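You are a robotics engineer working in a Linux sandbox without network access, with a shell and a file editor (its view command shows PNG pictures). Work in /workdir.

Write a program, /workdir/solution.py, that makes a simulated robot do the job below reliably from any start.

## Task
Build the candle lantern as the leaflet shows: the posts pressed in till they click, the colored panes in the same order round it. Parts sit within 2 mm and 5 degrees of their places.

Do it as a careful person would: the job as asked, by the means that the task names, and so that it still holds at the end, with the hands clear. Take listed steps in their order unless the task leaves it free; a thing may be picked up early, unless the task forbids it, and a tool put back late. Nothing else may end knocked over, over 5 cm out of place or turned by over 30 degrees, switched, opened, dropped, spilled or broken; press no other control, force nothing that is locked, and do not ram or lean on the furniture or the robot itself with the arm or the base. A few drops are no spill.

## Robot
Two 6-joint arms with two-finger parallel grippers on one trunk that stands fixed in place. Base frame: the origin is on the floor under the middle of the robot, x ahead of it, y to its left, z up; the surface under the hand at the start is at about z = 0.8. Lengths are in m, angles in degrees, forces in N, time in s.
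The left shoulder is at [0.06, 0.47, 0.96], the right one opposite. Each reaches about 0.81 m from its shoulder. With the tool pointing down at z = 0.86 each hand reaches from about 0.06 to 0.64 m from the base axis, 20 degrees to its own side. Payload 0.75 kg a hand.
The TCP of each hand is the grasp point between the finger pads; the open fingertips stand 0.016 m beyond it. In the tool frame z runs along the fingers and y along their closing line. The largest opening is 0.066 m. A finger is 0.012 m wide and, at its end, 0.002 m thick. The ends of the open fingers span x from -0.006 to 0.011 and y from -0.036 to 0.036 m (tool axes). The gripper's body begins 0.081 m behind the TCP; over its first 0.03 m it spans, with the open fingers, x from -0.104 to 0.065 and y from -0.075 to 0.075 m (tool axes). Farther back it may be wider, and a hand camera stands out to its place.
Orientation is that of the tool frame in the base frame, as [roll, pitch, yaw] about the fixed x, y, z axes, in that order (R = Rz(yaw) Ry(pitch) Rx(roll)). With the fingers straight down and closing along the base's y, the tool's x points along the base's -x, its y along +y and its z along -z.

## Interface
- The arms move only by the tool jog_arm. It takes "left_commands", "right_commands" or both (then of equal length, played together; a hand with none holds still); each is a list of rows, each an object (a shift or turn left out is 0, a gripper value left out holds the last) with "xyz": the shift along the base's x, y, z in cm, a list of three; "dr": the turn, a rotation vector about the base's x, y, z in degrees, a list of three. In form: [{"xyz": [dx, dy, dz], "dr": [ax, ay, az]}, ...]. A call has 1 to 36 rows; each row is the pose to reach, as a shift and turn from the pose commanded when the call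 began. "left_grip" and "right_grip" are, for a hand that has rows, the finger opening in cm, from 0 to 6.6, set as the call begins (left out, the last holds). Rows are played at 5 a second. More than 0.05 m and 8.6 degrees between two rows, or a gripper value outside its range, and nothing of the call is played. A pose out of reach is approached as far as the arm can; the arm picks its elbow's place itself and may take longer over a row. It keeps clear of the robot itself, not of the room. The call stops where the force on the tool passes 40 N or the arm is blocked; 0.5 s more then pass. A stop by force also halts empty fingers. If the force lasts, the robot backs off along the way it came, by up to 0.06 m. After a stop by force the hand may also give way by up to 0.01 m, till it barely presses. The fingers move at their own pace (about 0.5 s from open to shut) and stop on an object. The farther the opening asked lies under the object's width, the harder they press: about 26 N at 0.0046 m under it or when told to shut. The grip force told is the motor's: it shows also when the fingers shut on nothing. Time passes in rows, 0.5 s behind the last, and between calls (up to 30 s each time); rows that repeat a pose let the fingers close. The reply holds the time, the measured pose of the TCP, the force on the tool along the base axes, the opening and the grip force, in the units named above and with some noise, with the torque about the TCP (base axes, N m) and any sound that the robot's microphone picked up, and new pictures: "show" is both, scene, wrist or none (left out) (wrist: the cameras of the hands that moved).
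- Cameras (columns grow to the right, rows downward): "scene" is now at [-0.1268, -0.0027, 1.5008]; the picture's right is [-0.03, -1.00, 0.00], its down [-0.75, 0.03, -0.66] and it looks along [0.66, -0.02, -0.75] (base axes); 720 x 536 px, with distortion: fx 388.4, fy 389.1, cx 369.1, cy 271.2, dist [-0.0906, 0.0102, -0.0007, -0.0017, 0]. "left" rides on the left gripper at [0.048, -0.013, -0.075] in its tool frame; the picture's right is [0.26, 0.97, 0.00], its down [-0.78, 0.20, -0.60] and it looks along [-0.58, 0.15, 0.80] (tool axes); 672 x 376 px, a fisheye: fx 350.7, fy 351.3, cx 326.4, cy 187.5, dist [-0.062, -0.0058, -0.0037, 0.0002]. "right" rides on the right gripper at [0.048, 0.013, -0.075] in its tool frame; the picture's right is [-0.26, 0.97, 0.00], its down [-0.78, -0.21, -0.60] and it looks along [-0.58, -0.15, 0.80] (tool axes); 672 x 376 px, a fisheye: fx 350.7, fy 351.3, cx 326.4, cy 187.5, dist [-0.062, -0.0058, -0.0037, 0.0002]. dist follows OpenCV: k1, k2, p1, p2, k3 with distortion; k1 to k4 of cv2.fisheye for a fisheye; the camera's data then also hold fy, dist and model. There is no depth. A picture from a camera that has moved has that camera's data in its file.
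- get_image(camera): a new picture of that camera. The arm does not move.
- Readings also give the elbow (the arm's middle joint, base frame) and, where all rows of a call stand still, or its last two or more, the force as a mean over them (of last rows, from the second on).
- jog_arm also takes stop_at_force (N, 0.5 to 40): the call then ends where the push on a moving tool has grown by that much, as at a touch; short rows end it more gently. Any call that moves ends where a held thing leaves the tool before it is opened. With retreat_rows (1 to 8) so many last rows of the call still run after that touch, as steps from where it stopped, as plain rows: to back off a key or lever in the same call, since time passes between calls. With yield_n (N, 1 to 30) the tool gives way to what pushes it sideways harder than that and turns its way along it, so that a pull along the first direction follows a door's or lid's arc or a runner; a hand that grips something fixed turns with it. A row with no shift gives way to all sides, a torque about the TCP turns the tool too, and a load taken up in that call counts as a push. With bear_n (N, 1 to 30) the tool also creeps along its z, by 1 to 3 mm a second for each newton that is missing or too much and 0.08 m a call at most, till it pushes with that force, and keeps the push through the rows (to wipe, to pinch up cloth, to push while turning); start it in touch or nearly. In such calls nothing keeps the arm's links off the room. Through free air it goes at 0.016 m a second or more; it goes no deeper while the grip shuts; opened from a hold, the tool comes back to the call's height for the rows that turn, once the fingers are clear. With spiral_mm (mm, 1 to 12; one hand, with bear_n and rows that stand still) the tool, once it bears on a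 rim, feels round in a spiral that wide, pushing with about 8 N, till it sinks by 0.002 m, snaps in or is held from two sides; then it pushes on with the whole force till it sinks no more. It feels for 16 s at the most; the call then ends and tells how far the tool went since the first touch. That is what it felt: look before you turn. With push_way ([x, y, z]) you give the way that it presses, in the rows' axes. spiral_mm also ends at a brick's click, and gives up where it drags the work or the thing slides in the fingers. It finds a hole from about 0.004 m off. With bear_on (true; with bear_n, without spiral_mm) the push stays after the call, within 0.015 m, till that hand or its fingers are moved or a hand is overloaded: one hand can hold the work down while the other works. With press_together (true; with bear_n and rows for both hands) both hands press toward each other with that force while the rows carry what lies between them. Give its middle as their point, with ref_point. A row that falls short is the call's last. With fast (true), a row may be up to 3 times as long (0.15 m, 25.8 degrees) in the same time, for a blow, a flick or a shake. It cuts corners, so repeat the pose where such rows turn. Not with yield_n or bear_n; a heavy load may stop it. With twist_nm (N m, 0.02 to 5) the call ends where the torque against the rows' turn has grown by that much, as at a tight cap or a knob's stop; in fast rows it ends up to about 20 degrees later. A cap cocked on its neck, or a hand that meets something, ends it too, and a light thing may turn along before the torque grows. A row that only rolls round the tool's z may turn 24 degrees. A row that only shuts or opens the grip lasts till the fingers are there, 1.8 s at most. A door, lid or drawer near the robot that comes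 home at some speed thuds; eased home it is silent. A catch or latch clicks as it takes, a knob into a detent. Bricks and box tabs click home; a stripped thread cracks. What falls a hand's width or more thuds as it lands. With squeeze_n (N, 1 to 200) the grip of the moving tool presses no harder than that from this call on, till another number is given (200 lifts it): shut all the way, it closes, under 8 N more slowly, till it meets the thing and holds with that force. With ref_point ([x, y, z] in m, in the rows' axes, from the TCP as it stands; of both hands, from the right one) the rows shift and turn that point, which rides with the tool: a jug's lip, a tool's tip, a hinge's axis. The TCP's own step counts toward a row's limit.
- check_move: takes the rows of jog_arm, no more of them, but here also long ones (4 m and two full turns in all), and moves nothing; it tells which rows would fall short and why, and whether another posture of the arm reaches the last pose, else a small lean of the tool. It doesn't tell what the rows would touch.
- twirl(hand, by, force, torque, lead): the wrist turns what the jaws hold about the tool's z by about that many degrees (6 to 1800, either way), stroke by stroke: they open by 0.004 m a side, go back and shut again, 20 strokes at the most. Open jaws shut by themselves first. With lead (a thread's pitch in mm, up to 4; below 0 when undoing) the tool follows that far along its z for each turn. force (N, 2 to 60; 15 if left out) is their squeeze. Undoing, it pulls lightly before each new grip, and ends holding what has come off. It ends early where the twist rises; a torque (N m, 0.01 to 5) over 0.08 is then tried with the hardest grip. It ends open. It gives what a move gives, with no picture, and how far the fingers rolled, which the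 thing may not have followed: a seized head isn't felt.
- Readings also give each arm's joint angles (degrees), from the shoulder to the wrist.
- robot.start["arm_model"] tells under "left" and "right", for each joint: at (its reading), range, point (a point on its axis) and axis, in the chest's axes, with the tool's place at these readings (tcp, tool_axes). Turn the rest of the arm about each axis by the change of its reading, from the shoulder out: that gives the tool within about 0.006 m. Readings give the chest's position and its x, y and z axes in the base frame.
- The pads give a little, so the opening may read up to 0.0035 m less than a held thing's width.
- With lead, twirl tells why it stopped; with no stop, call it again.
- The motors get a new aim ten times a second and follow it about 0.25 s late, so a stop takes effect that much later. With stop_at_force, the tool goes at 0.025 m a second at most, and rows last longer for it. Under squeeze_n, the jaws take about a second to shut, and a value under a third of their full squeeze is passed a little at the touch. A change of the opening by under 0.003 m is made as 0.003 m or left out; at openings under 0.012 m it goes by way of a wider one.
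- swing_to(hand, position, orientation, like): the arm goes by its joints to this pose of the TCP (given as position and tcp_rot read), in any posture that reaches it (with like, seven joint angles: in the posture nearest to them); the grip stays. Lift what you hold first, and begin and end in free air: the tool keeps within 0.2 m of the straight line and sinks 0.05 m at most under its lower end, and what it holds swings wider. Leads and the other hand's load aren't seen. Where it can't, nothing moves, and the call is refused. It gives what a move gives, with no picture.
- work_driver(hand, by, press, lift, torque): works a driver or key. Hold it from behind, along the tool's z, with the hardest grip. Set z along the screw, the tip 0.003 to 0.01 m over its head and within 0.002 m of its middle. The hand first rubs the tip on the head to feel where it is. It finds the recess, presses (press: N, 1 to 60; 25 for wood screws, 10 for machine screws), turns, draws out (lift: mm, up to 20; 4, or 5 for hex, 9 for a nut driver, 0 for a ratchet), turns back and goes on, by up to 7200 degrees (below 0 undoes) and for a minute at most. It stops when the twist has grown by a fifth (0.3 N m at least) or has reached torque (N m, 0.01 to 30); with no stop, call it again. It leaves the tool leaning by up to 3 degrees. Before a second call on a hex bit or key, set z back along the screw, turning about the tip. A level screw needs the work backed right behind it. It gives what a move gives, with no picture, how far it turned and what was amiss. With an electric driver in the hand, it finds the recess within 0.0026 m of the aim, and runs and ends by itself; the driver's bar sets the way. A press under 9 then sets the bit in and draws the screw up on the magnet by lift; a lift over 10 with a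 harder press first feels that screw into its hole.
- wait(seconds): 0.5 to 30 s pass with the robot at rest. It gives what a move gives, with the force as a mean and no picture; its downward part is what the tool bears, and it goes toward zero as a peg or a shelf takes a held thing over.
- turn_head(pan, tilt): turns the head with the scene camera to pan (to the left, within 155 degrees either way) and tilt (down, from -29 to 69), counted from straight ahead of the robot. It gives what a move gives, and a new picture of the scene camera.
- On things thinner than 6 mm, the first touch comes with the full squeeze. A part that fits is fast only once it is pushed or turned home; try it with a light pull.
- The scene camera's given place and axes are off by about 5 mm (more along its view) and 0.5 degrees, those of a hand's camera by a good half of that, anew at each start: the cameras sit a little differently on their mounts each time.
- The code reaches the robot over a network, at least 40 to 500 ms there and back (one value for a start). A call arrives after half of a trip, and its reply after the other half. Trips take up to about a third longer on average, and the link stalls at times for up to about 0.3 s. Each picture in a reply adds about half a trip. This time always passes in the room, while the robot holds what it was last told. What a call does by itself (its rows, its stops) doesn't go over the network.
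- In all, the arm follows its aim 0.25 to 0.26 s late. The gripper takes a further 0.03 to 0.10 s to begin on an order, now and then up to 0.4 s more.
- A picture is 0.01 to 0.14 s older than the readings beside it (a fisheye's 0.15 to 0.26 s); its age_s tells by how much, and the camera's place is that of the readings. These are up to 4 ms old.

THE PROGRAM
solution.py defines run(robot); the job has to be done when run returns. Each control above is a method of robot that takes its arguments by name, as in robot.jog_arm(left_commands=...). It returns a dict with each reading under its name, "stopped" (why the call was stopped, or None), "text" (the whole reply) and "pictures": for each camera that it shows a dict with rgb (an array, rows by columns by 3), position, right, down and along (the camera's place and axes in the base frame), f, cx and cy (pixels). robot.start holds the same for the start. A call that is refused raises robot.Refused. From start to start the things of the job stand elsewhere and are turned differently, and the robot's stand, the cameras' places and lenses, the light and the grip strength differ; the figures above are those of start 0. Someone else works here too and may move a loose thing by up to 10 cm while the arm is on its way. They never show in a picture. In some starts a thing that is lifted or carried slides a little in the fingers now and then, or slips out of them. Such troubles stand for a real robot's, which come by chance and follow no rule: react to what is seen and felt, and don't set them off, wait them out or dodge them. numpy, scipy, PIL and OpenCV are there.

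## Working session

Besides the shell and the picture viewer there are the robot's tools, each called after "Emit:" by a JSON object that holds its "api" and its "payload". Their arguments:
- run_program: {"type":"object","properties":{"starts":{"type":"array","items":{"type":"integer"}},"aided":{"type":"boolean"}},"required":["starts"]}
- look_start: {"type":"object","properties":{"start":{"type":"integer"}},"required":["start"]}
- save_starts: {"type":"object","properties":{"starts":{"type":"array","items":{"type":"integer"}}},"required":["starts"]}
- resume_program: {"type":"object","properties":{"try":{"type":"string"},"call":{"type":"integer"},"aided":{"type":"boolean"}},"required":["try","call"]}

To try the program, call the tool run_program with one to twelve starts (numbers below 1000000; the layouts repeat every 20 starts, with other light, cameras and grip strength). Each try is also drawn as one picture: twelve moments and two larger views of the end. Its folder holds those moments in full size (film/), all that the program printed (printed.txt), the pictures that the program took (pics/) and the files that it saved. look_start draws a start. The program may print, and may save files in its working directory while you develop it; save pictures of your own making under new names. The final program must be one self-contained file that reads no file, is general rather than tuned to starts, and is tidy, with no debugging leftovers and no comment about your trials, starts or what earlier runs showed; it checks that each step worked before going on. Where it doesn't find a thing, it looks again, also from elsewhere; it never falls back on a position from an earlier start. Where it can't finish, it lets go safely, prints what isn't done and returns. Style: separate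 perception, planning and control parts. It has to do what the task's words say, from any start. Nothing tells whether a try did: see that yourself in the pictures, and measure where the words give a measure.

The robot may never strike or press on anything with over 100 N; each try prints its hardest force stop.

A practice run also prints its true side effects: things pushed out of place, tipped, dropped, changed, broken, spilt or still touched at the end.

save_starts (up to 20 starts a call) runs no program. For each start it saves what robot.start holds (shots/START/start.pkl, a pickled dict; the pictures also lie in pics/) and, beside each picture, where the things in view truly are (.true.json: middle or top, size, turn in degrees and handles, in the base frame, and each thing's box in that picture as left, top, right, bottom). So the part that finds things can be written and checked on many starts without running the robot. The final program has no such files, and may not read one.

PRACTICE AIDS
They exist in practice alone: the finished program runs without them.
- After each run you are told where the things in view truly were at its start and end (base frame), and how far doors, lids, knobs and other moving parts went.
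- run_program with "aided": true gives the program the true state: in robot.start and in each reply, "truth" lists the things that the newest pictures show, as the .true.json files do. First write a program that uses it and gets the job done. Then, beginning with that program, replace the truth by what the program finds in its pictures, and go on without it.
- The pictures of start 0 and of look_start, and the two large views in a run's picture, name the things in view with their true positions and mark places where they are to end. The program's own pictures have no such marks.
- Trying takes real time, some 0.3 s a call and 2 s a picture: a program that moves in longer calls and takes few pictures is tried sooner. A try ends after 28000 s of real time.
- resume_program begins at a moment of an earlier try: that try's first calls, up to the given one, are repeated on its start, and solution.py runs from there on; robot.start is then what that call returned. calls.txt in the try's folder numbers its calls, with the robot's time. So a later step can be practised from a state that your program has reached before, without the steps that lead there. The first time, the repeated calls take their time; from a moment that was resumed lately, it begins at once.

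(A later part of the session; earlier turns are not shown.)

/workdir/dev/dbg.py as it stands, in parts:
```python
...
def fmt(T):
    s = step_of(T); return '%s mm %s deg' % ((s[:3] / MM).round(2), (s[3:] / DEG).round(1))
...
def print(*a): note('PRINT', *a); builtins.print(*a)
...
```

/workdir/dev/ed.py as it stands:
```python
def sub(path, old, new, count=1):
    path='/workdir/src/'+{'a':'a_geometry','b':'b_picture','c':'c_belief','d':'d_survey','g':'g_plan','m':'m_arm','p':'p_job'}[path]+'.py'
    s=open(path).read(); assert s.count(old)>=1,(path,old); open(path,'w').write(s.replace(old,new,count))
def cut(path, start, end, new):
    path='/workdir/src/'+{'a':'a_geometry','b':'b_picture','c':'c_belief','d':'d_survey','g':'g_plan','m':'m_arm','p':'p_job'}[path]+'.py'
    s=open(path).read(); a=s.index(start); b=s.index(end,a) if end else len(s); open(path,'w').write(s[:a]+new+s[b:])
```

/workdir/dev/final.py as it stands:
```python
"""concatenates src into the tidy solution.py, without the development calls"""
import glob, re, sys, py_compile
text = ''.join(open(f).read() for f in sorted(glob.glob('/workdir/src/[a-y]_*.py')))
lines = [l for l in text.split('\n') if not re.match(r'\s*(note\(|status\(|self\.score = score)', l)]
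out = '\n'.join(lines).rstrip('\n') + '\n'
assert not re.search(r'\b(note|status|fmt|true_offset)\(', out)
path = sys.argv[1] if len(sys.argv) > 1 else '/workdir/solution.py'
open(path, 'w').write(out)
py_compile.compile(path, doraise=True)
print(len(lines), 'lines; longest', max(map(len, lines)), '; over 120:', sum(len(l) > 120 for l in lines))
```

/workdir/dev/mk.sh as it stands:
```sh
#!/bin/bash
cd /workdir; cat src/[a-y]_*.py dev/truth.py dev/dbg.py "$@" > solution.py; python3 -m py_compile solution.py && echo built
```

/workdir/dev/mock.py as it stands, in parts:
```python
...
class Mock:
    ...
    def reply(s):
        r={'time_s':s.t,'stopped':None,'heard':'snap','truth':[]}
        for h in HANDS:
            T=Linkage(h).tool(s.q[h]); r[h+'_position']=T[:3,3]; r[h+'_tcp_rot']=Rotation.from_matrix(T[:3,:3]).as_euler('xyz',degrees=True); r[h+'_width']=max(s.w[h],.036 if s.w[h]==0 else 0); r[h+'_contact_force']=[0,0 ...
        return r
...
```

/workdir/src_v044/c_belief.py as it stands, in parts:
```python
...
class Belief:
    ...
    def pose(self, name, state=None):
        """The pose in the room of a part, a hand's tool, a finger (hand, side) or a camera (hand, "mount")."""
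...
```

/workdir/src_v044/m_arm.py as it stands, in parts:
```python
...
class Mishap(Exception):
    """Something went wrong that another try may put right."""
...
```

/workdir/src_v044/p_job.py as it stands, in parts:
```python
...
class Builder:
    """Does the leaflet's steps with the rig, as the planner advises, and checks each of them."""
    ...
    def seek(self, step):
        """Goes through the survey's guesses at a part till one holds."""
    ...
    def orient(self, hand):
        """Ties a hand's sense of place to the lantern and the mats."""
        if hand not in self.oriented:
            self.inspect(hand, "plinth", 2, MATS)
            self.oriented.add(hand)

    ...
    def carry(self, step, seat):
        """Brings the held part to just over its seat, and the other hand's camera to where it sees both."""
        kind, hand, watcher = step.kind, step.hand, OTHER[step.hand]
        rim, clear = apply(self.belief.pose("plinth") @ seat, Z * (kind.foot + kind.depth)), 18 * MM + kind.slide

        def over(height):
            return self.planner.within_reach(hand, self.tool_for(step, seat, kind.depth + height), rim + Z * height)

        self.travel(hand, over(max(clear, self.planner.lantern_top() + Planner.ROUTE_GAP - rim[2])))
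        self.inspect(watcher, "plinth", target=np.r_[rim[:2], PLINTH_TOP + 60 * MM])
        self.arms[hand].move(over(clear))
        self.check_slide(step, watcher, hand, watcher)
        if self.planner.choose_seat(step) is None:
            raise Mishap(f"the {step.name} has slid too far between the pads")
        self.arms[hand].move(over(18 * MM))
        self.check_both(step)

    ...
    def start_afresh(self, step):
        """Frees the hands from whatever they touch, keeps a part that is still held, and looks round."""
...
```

View /workdir/runs/045_start119/film.png

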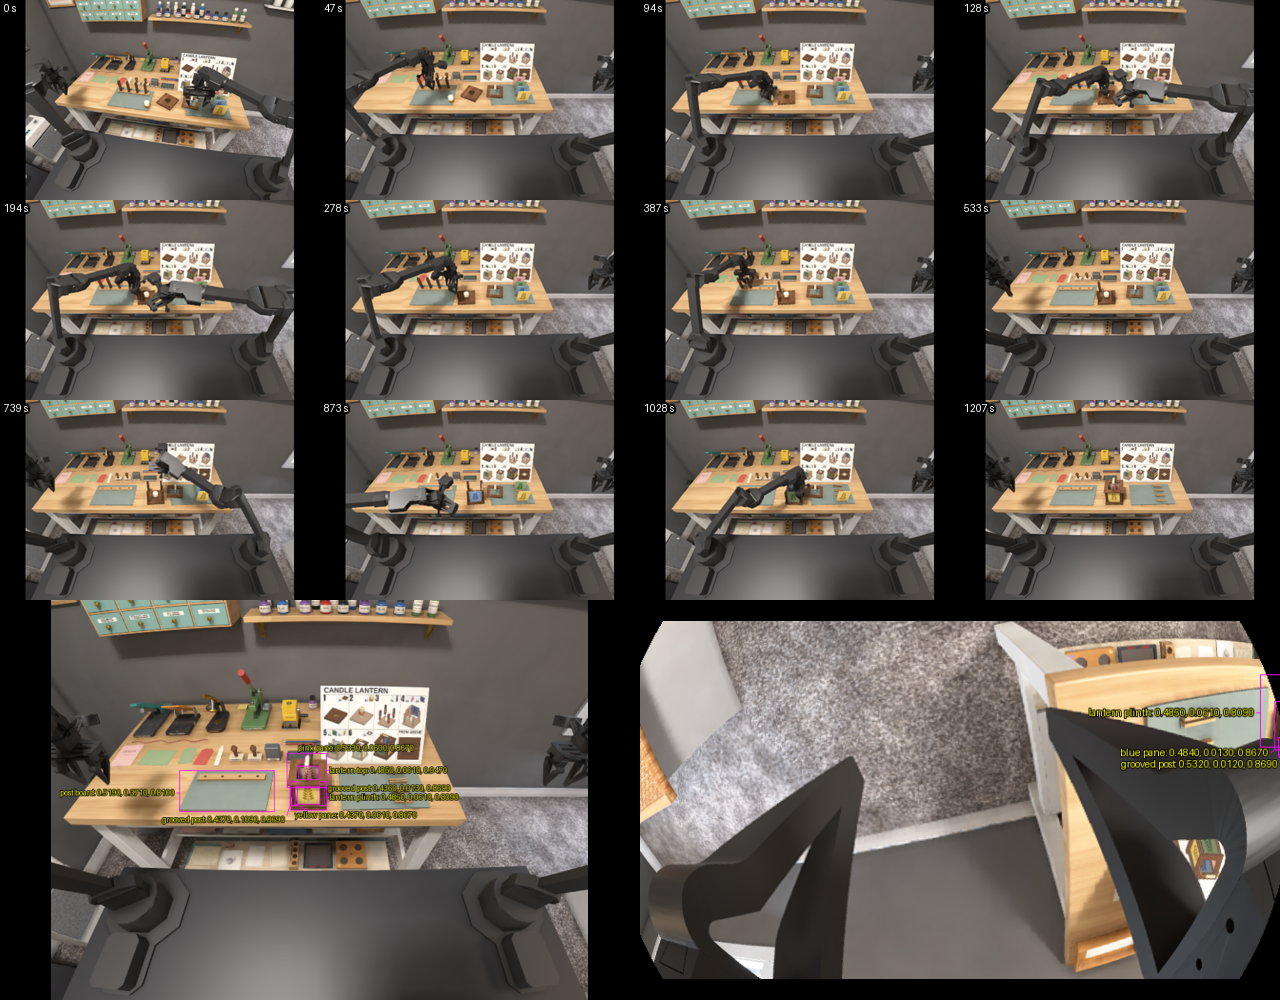

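```bash
cd /workdir; ls runs/045_start119 runs/045_start119/film; ls runs/045_start119/pics | tail -8; head -c 1500 runs/045_start119/calls.txt
```

```text
runs/045_start119:
calls.txt
film
film.png
pics
printed.txt
solution.py

runs/045_start119/film:
00_0s.png
01_47s.png
02_94s.png
03_128s.png
04_194s.png
05_278s.png
06_387s.png
07_533s.png
08_739s.png
09_873s.png
10_1028s.png
11_1207s.png
628_right.json
628_right.png
630_left.json
630_left.png
631_right.json
631_right.png
635_left.json
635_left.png
1 8.2 s jog_arm
2 9.1 s swing_to
3 12.5 s jog_arm
4 13.3 s swing_to
5 14.5 s turn_head
6 29.6 s jog_arm
7 29.7 s get_image
8 34.1 s jog_arm
9 34.2 s get_image
10 39.7 s jog_arm
11 39.8 s get_image
12 47.4 s jog_arm
13 47.5 s get_image
14 56.4 s jog_arm
15 56.5 s get_image
16 58.5 s jog_arm
17 58.6 s get_image
18 60.8 s jog_arm
19 62.4 s jog_arm
20 64.6 s jog_arm
21 66.0 s jog_arm
22 67.0 s jog_arm
23 68.7 s jog_arm
24 70.5 s jog_arm
25 72.3 s jog_arm
26 78.7 s jog_arm
27 78.8 s get_image
28 87.4 s jog_arm
29 87.5 s get_image
30 89.5 s jog_arm
31 89.6 s get_image
32 92.2 s jog_arm
33 93.8 s jog_arm
34 95.6 s jog_arm
35 95.7 s get_image
36 102.5 s jog_arm
37 111.2 s jog_arm
38 112.6 s jog_arm
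39 112.7 s get_image
40 114.6 s jog_arm
41 114.7 s get_image
42 114.8 s get_image
43 119.5 s jog_arm
44 119.5 s get_image
45 119.8 s get_image
46 122.3 s jog_arm
47 122.4 s get_image
48 122.7 s get_image
49 125.0 s jog_arm
50 125.1 s get_image
51 125.5 s get_image
52 128.0 s jog_arm
53 128.1 s get_image
54 128.4 s get_image
55 130.5 s jog_arm
56 130.6 s get_image
57 131.1 s get_image
58 132.8 s jog_arm
59 134.6 s jog_arm
60 136.4 s jog_arm
61 136.5 s get_image
62 145.4 s jog_arm
63 147.0 s jog_arm
64 152.7 s jog_arm
65 152.8 s get_image
66 155.4 s jog_arm
67 155.5 s get_image
68 158.1 s jog_arm
69 159.7 s jog_arm
70 161.9 s jog_arm
71 162.1 s get_image
72 170.6 s jog_arm
73 175.8 s jog_arm
74 184.4 s jog_arm
75 186.3 s jog_arm
76 186.3 s get_image
77 188.3 s jog_arm
78 188.5 s get_image
79
```

```bash
cd /workdir && cat > dev/ends.py <<'EOF'
import sys,glob,cv2,numpy as np
tiles=[]
for r in sorted(glob.glob(f'runs/{sys.argv[1]}_*')):
    ps=sorted(glob.glob(r+'/pics/*_left.png')+glob.glob(r+'/pics/*_right.png'), key=lambda p:int(p.split('/')[-1].split('_')[0]))
    im=cv2.imread(ps[-1])[::-1,::-1]
    im=cv2.resize(np.ascontiguousarray(im[:,136:536]),(320,300),interpolation=cv2.INTER_AREA)
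    cv2.putText(im,r.split('start')[-1],(4,18),0,.6,(0,255,255),2); tiles.append(im)
while len(tiles)%4: tiles.append(0*tiles[0])
cv2.imwrite('tmp/ends.png',np.vstack([np.hstack(tiles[i:i+4]) for i in range(0,len(tiles),4)]))
EOF
python3 dev/ends.py 045
```

```text
(no output)
```

View /workdir/tmp/ends.png

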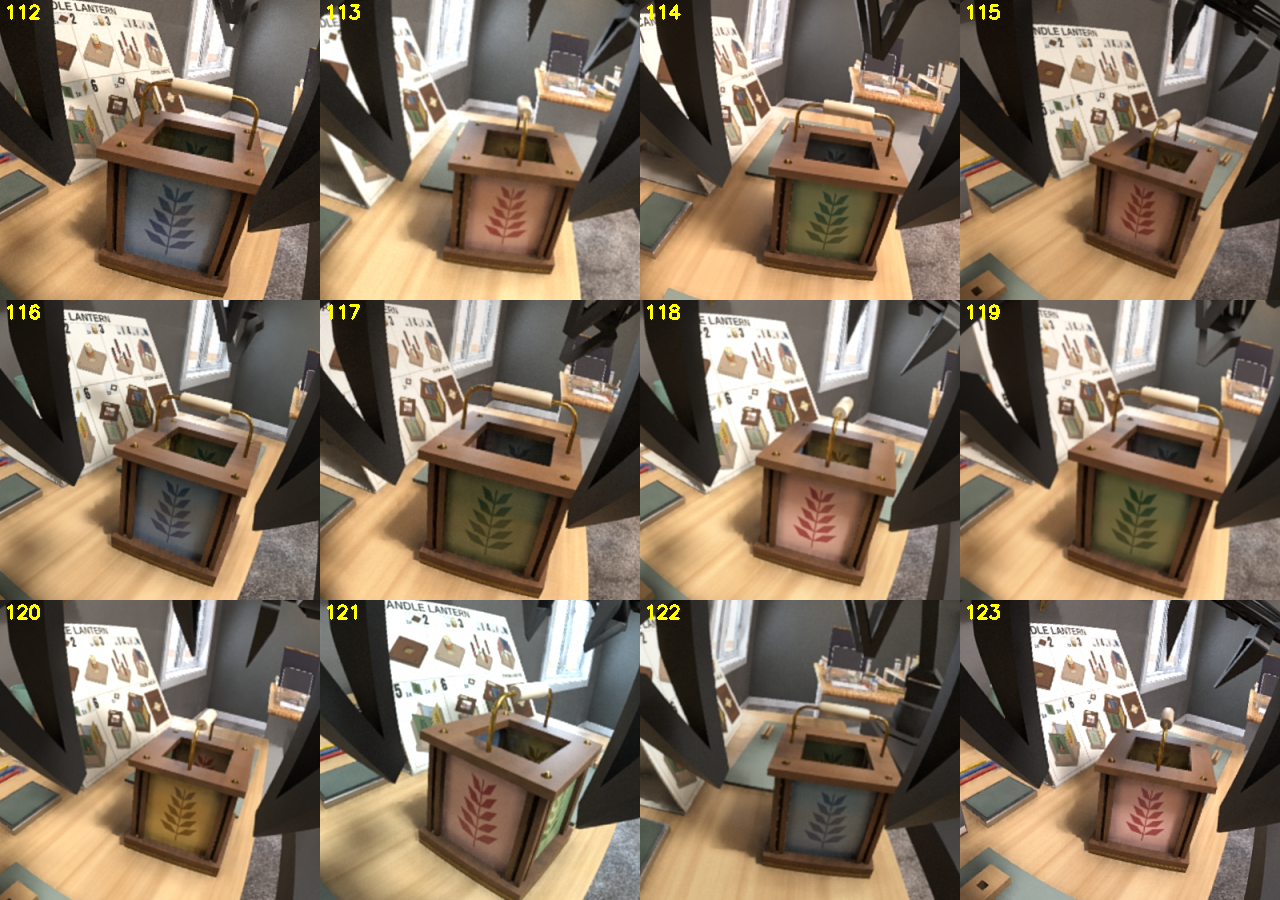

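```bash
cd /workdir && cat > dev/mid.py <<'EOF'
import sys,glob,cv2,numpy as np
tiles=[]
for r in sorted(glob.glob(f'runs/{sys.argv[1]}_*')):
    ps=sorted(glob.glob(r+'/pics/*_right.png'), key=lambda p:int(p.split('/')[-1].split('_')[0]))
    im=cv2.imread(ps[int(len(ps)*float(sys.argv[2]))])[::-1,::-1]
    im=cv2.resize(np.ascontiguousarray(im[:,136:536]),(320,300),interpolation=cv2.INTER_AREA)
    cv2.putText(im,r.split('start')[-1],(4,18),0,.6,(0,255,255),2); tiles.append(im)
while len(tiles)%4: tiles.append(0*tiles[0])
cv2.imwrite('tmp/ends.png',np.vstack([np.hstack(tiles[i:i+4]) for i in range(0,len(tiles),4)]))
EOF
python3 dev/mid.py 045 0.3; grep -n "turn_head" runs/045_start119/calls.txt runs/045_start117/calls.txt; ls runs/045_start119/pics | grep scene; ls runs/045_start117/pics | grep png | head -12
```

```text
runs/045_start119/calls.txt:5:5 14.5 s turn_head
runs/045_start119/calls.txt:259:259 533.1 s turn_head
runs/045_start117/calls.txt:5:5 10.4 s turn_head
runs/045_start117/calls.txt:21:21 72.2 s turn_head
000_scene.json
000_scene.png
007_scene.json
007_scene.png
297_scene.json
297_scene.png
000_left.png
000_right.png
000_scene.png
006_scene.png
009_left.png
012_left.png
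015_left.png
017_left.png
020_left.png
023_left.png
028_scene.png
031_left.png
```

View /workdir/tmp/ends.png

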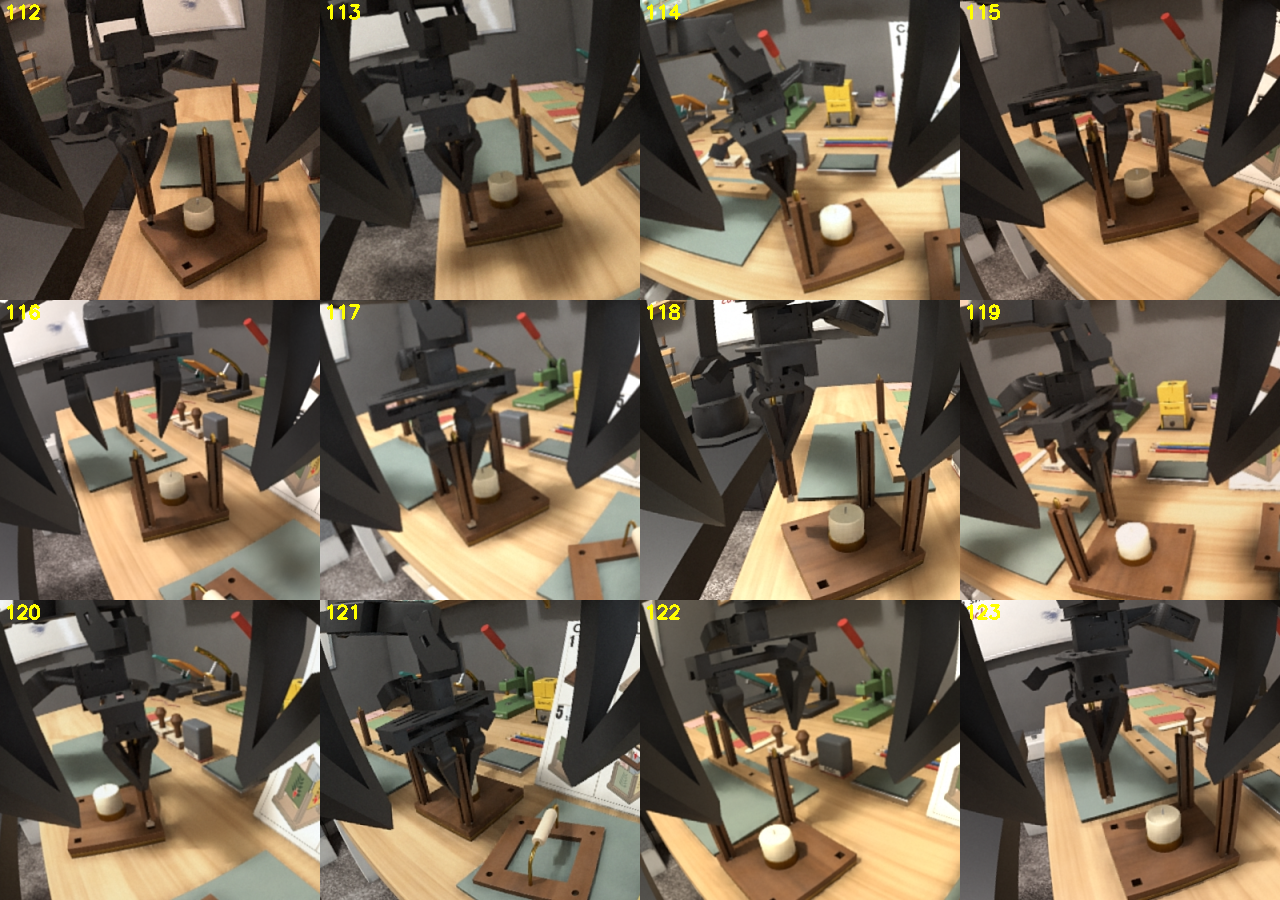

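```bash
cd /workdir && python3 - <<'EOF'
import glob,cv2,numpy as np
def hand(p):
    im=cv2.imread(p)[::-1,::-1]; im=cv2.resize(np.ascontiguousarray(im),(430,240),interpolation=cv2.INTER_AREA); cv2.putText(im,p.split('/')[-1],(4,18),0,.5,(0,255,255),1); return im
def scene(p):
    im=cv2.imread(p)[150:330,170:492]; im=cv2.resize(im,(430,240),interpolation=cv2.INTER_CUBIC); cv2.putText(im,p.split('/')[-1],(4,18),0,.5,(0,255,255),1); return im
r='runs/045_start117/pics/'
a=[scene(r+'006_scene.png'),scene(r+'028_scene.png'),hand(r+'015_left.png')]
b=[hand(r+'017_left.png'),hand(r+'020_left.png'),hand(r+'023_left.png')]
ps=sorted([p for p in glob.glob('runs/045_start119/pics/*.png') if 270<int(p.split('/')[-1][:3])<297])
print(ps)
c=[hand(p) for p in ps[-6:]]
cv2.imwrite('tmp/a.png',np.vstack([np.hstack(a),np.hstack(b),np.hstack(c[:3]),np.hstack(c[3:])]))
EOF
```

```text
['runs/045_start119/pics/275_left.png', 'runs/045_start119/pics/277_left.png', 'runs/045_start119/pics/281_left.png', 'runs/045_start119/pics/286_right.png', 'runs/045_start119/pics/288_right.png', 'runs/045_start119/pics/289_left.png']
```

View /workdir/tmp/a.png

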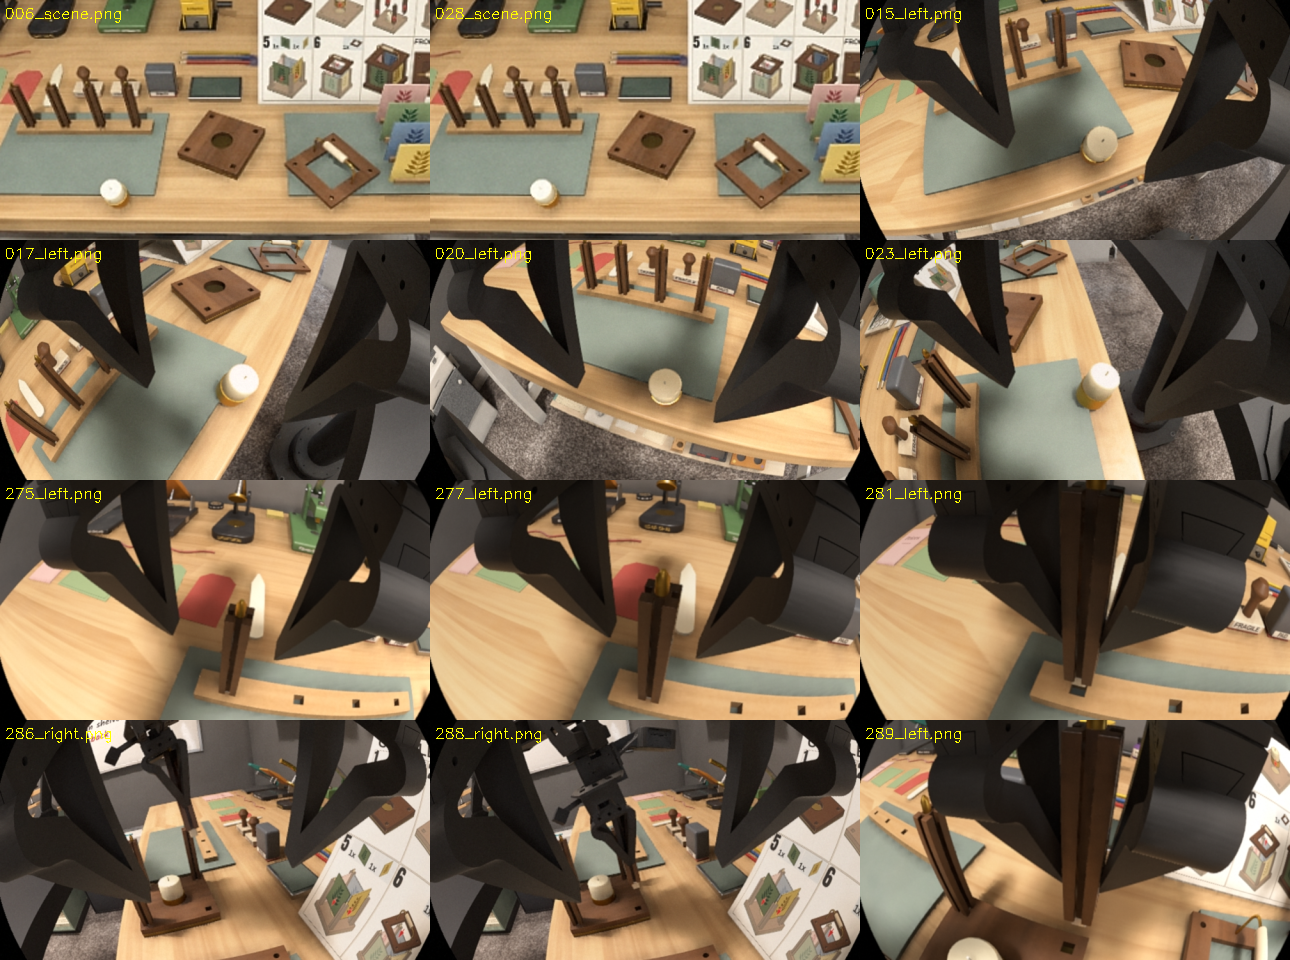

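```bash
cd /workdir && export OMP_NUM_THREADS=1 && python3 - <<'EOF'
import sys; sys.path.insert(0,'dev')
from ed import *
sub('p','''raise Mishap(f"the {step.name} has slid too far between the pads")''','''raise Mishap(f"the {step.name} cannot reach its place as it is held")''')
EOF
cat > dev/y7.py <<'EOF'
def experiment(robot):
    b = Builder(robot); step = b.steps[0]
    for again in (False, True):
        try:
            b.start_afresh(step); b.orient(step.hand); b.seek(step)
            print('FOUND', fmt(b.belief.pose('candle')), b.rig.reply['time_s']); break
        except Mishap as m: print('MISHAP', m); b.planner.blur = 1
EOF
dev/mk.sh dev/y7.py
```

```text
built
```

Emit:
{"api": "run_program", "payload": {"starts": [117], "aided": true}}

```text
start 117: the program ran to its end; ended at 51 s after 15 calls; force stops 0; side effects: none; picture: runs/046_start117/film.png
truly, at the start (base frame, m): lantern plinth middle [0.498, 0.087, 0.809], turned -24.0 degrees; votive candle middle [0.364, 0.262, 0.829], turned -156.0 degrees; blue pane middle [0.459, -0.26, 0.857], turned -89.0 degrees; pink pane middle [0.559, -0.258, 0.857], turned -89.0 degrees; yellow pane middle [0.409, -0.261, 0.857], turned -89.0 degrees; green pane middle [0.509, -0.259, 0.857], turned -89.0 degrees; lantern top middle [0.434, -0.117, 0.836], turned 39.0 degrees; grooved post middle [0.535, 0.465, 0.87], turned -90.0 degrees; grooved post middle [0.535, 0.395, 0.87], turned -90.0 degrees; grooved post middle [0.535, 0.325, 0.87], turned -90.0 degrees; grooved post middle [0.535, 0.255, 0.87], turned -90.0 degrees; card blank middle [0.67, 0.755, 0.8], turned -94.0 degrees
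truly, at the end (base frame, m): lantern plinth middle [0.498, 0.087, 0.809], turned -24.0 degrees; votive candle middle [0.364, 0.262, 0.829], turned -156.0 degrees; blue pane middle [0.459, -0.26, 0.857], turned -89.0 degrees; pink pane middle [0.559, -0.258, 0.857], turned -89.0 degrees; yellow pane middle [0.409, -0.261, 0.857], turned -89.0 degrees; green pane middle [0.509, -0.259, 0.857], turned -89.0 degrees; lantern top middle [0.434, -0.117, 0.836], turned 39.0 degrees; grooved post middle [0.535, 0.465, 0.87], turned -90.0 degrees; grooved post middle [0.535, 0.395, 0.87], turned -90.0 degrees; grooved post middle [0.535, 0.325, 0.87], turned -90.0 degrees; grooved post middle [0.535, 0.255, 0.87], turned -90.0 degrees; post board middle [0.48, 0.36, 0.81], turned -90.0 degrees; self-inking stamp middle [0.65, 0.22, 0.835], turned -90.0 degrees; rubber stamp middle [0.65, 0.3, 0.834], turned -90.0 degrees; rubber stamp middle [0.65, 0.38, 0.834], turned -90.0 degrees; open ink pad middle [0.655, 0.11, 0.807], turned -90.0 degrees
FOUND [366.37 258.02 805.15] mm [ -0.8 -18.3   0.3] deg 50.7
```

```bash
cd /workdir && cp final_v045.py solution.py && cat runs/046_start117/out.txt | cut -c1-250; ls runs/046_start117 runs/046_start117/pics; cat runs/045_start117/calls.txt | head -24; cat runs/045_start117/pics/015_left.json; echo; cat runs/046_start117/pics/01*_left.json
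```

```text
  look 0 left 
  look 0 right 
survey {'post mat': ['[482.27 360.66 808.  ] mm [ 0.  0. -1.] deg'], 'pane mat': ['[ 485.19 -195.85  808.  ] mm [0. 0. 2.] deg'], 'plinth': ['[496.83  85.01 818.  ] mm [  0.    0.  -22.5] deg'], 'top': ['[ 434.95 -116.76  808.  ] mm [ 0.  0. 40.] deg
view left cam [-0.11  0.08  0.24] tilt 0
  look 7 left plinth:226/0.98 post mat:52/1.00 pane mat:60/0.68
view left cam [-0.04  0.13  0.24] tilt 0
  look 9 left plinth:204/0.99 post mat:47/1.00 pane mat:111/0.71
view left cam [-0.12  0.06  0.24] tilt 0
  look 11 left candle:58/0.81
ends [0.63 0.45]
view left cam [-0.05  0.13  0.24] tilt 0
recognised [365.96 257.5  804.96] mm [ -1.  -17.9  -0. ] deg
  look 13 left candle:70/0.86
ends [0.65 0.3 ]
view left cam [-0.13 -0.03  0.24] tilt 0
  look 15 left candle:56/0.70
ends [0.66 0.48]
inspected 2 [366.37 258.02 805.15] mm [ -0.8 -18.3   0.3] deg
PRINT FOUND [366.37 258.02 805.15] mm [ -0.8 -18.3   0.3] deg 50.7
runs/046_start117:
bel_000.pkl
bel_007.pkl
bel_009.pkl
bel_011.pkl
bel_013.pkl
bel_015.pkl
calls.txt
film
film.png
log.pkl
out.txt
ov_000_left.jpg
ov_000_right.jpg
ov_007_left.jpg
ov_009_left.jpg
ov_011_left.jpg
ov_013_left.jpg
ov_015_left.jpg
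pics
printed.txt
solution.py

runs/046_start117/pics:
000_left.json
000_left.png
000_right.json
000_right.png
000_scene.json
000_scene.png
006_scene.json
006_scene.png
009_left.json
009_left.png
011_left.json
011_left.png
014_left.json
014_left.png
017_left.json
017_left.png
020_left.json
020_left.png
1 4.0 s jog_arm
2 4.9 s swing_to
3 8.3 s jog_arm
4 9.2 s swing_to
5 10.4 s turn_head
6 24.0 s jog_arm
7 24.1 s get_image
8 29.1 s jog_arm
9 29.2 s get_image
10 35.3 s jog_arm
11 35.4 s get_image
12 40.0 s jog_arm
13 40.1 s get_image
14 49.6 s jog_arm
15 49.7 s get_image
16 60.5 s jog_arm
17 60.6 s get_image
18 64.6 s swing_to
19 70.3 s jog_arm
20 71.1 s swing_to
21 72.2 s turn_head
22 85.5 s jog_arm
23 85.6 s get_image
24 90.1 s jog_arm
{"position": [0.2445, 0.3264, 1.0569], "right": [0.366, 0.9289, 0.0568], "down": [0.7077, -0.3174, 0.6311], "along": [0.6043, -0.1908, -0.7735], "f": 350.7, "cx": 326.4, "cy": 187.5, "fy": 351.3, "dist": [-0.062, -0.0058, -0.0037, 0.0002], "model": "fisheye", "age_s": 0.21}
{"position": [0.4687, 0.2156, 1.0461], "right": [0.9149, 0.3974, 0.071], "down": [0.2847, -0.7599, 0.5844], "along": [0.2862, -0.5145, -0.8084], "f": 350.7, "cx": 326.4, "cy": 187.5, "fy": 351.3, "dist": [-0.062, -0.0058, -0.0037, 0.0002], "model": "fisheye", "age_s": 0.19}{"position": [0.2495, 0.3268, 1.0562], "right": [0.3502, 0.9351, 0.055], "down": [0.7155, -0.3049, 0.6285], "along": [0.6045, -0.1808, -0.7758], "f": 350.7, "cx": 326.4, "cy": 187.5, "fy": 351.3, "dist": [-0.062, -0.0058, -0.0037, 0.0002], "model": "fisheye", "age_s": 0.211}{"position": [0.3199, 0.3867, 1.0582], "right": [0.8703, 0.4884, 0.0625], "down": [0.367, -0.728, 0.5791], "along": [0.3283, -0.481, -0.8129], "f": 350.7, "cx": 326.4, "cy": 187.5, "fy": 351.3, "dist": [-0.062, -0.0058, -0.0037, 0.0002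], "model": "fisheye", "age_s": 0.204}
```

```bash
cd /workdir && python3 dev/final.py && cp solution.py final_v047.py && diff final_v045.py final_v047.py
```

```text
2292 lines; longest 120 ; over 120: 0
2062c2062
<             raise Mishap(f"the {step.name} has slid too far between the pads")
---
>             raise Mishap(f"the {step.name} cannot reach its place as it is held")
```

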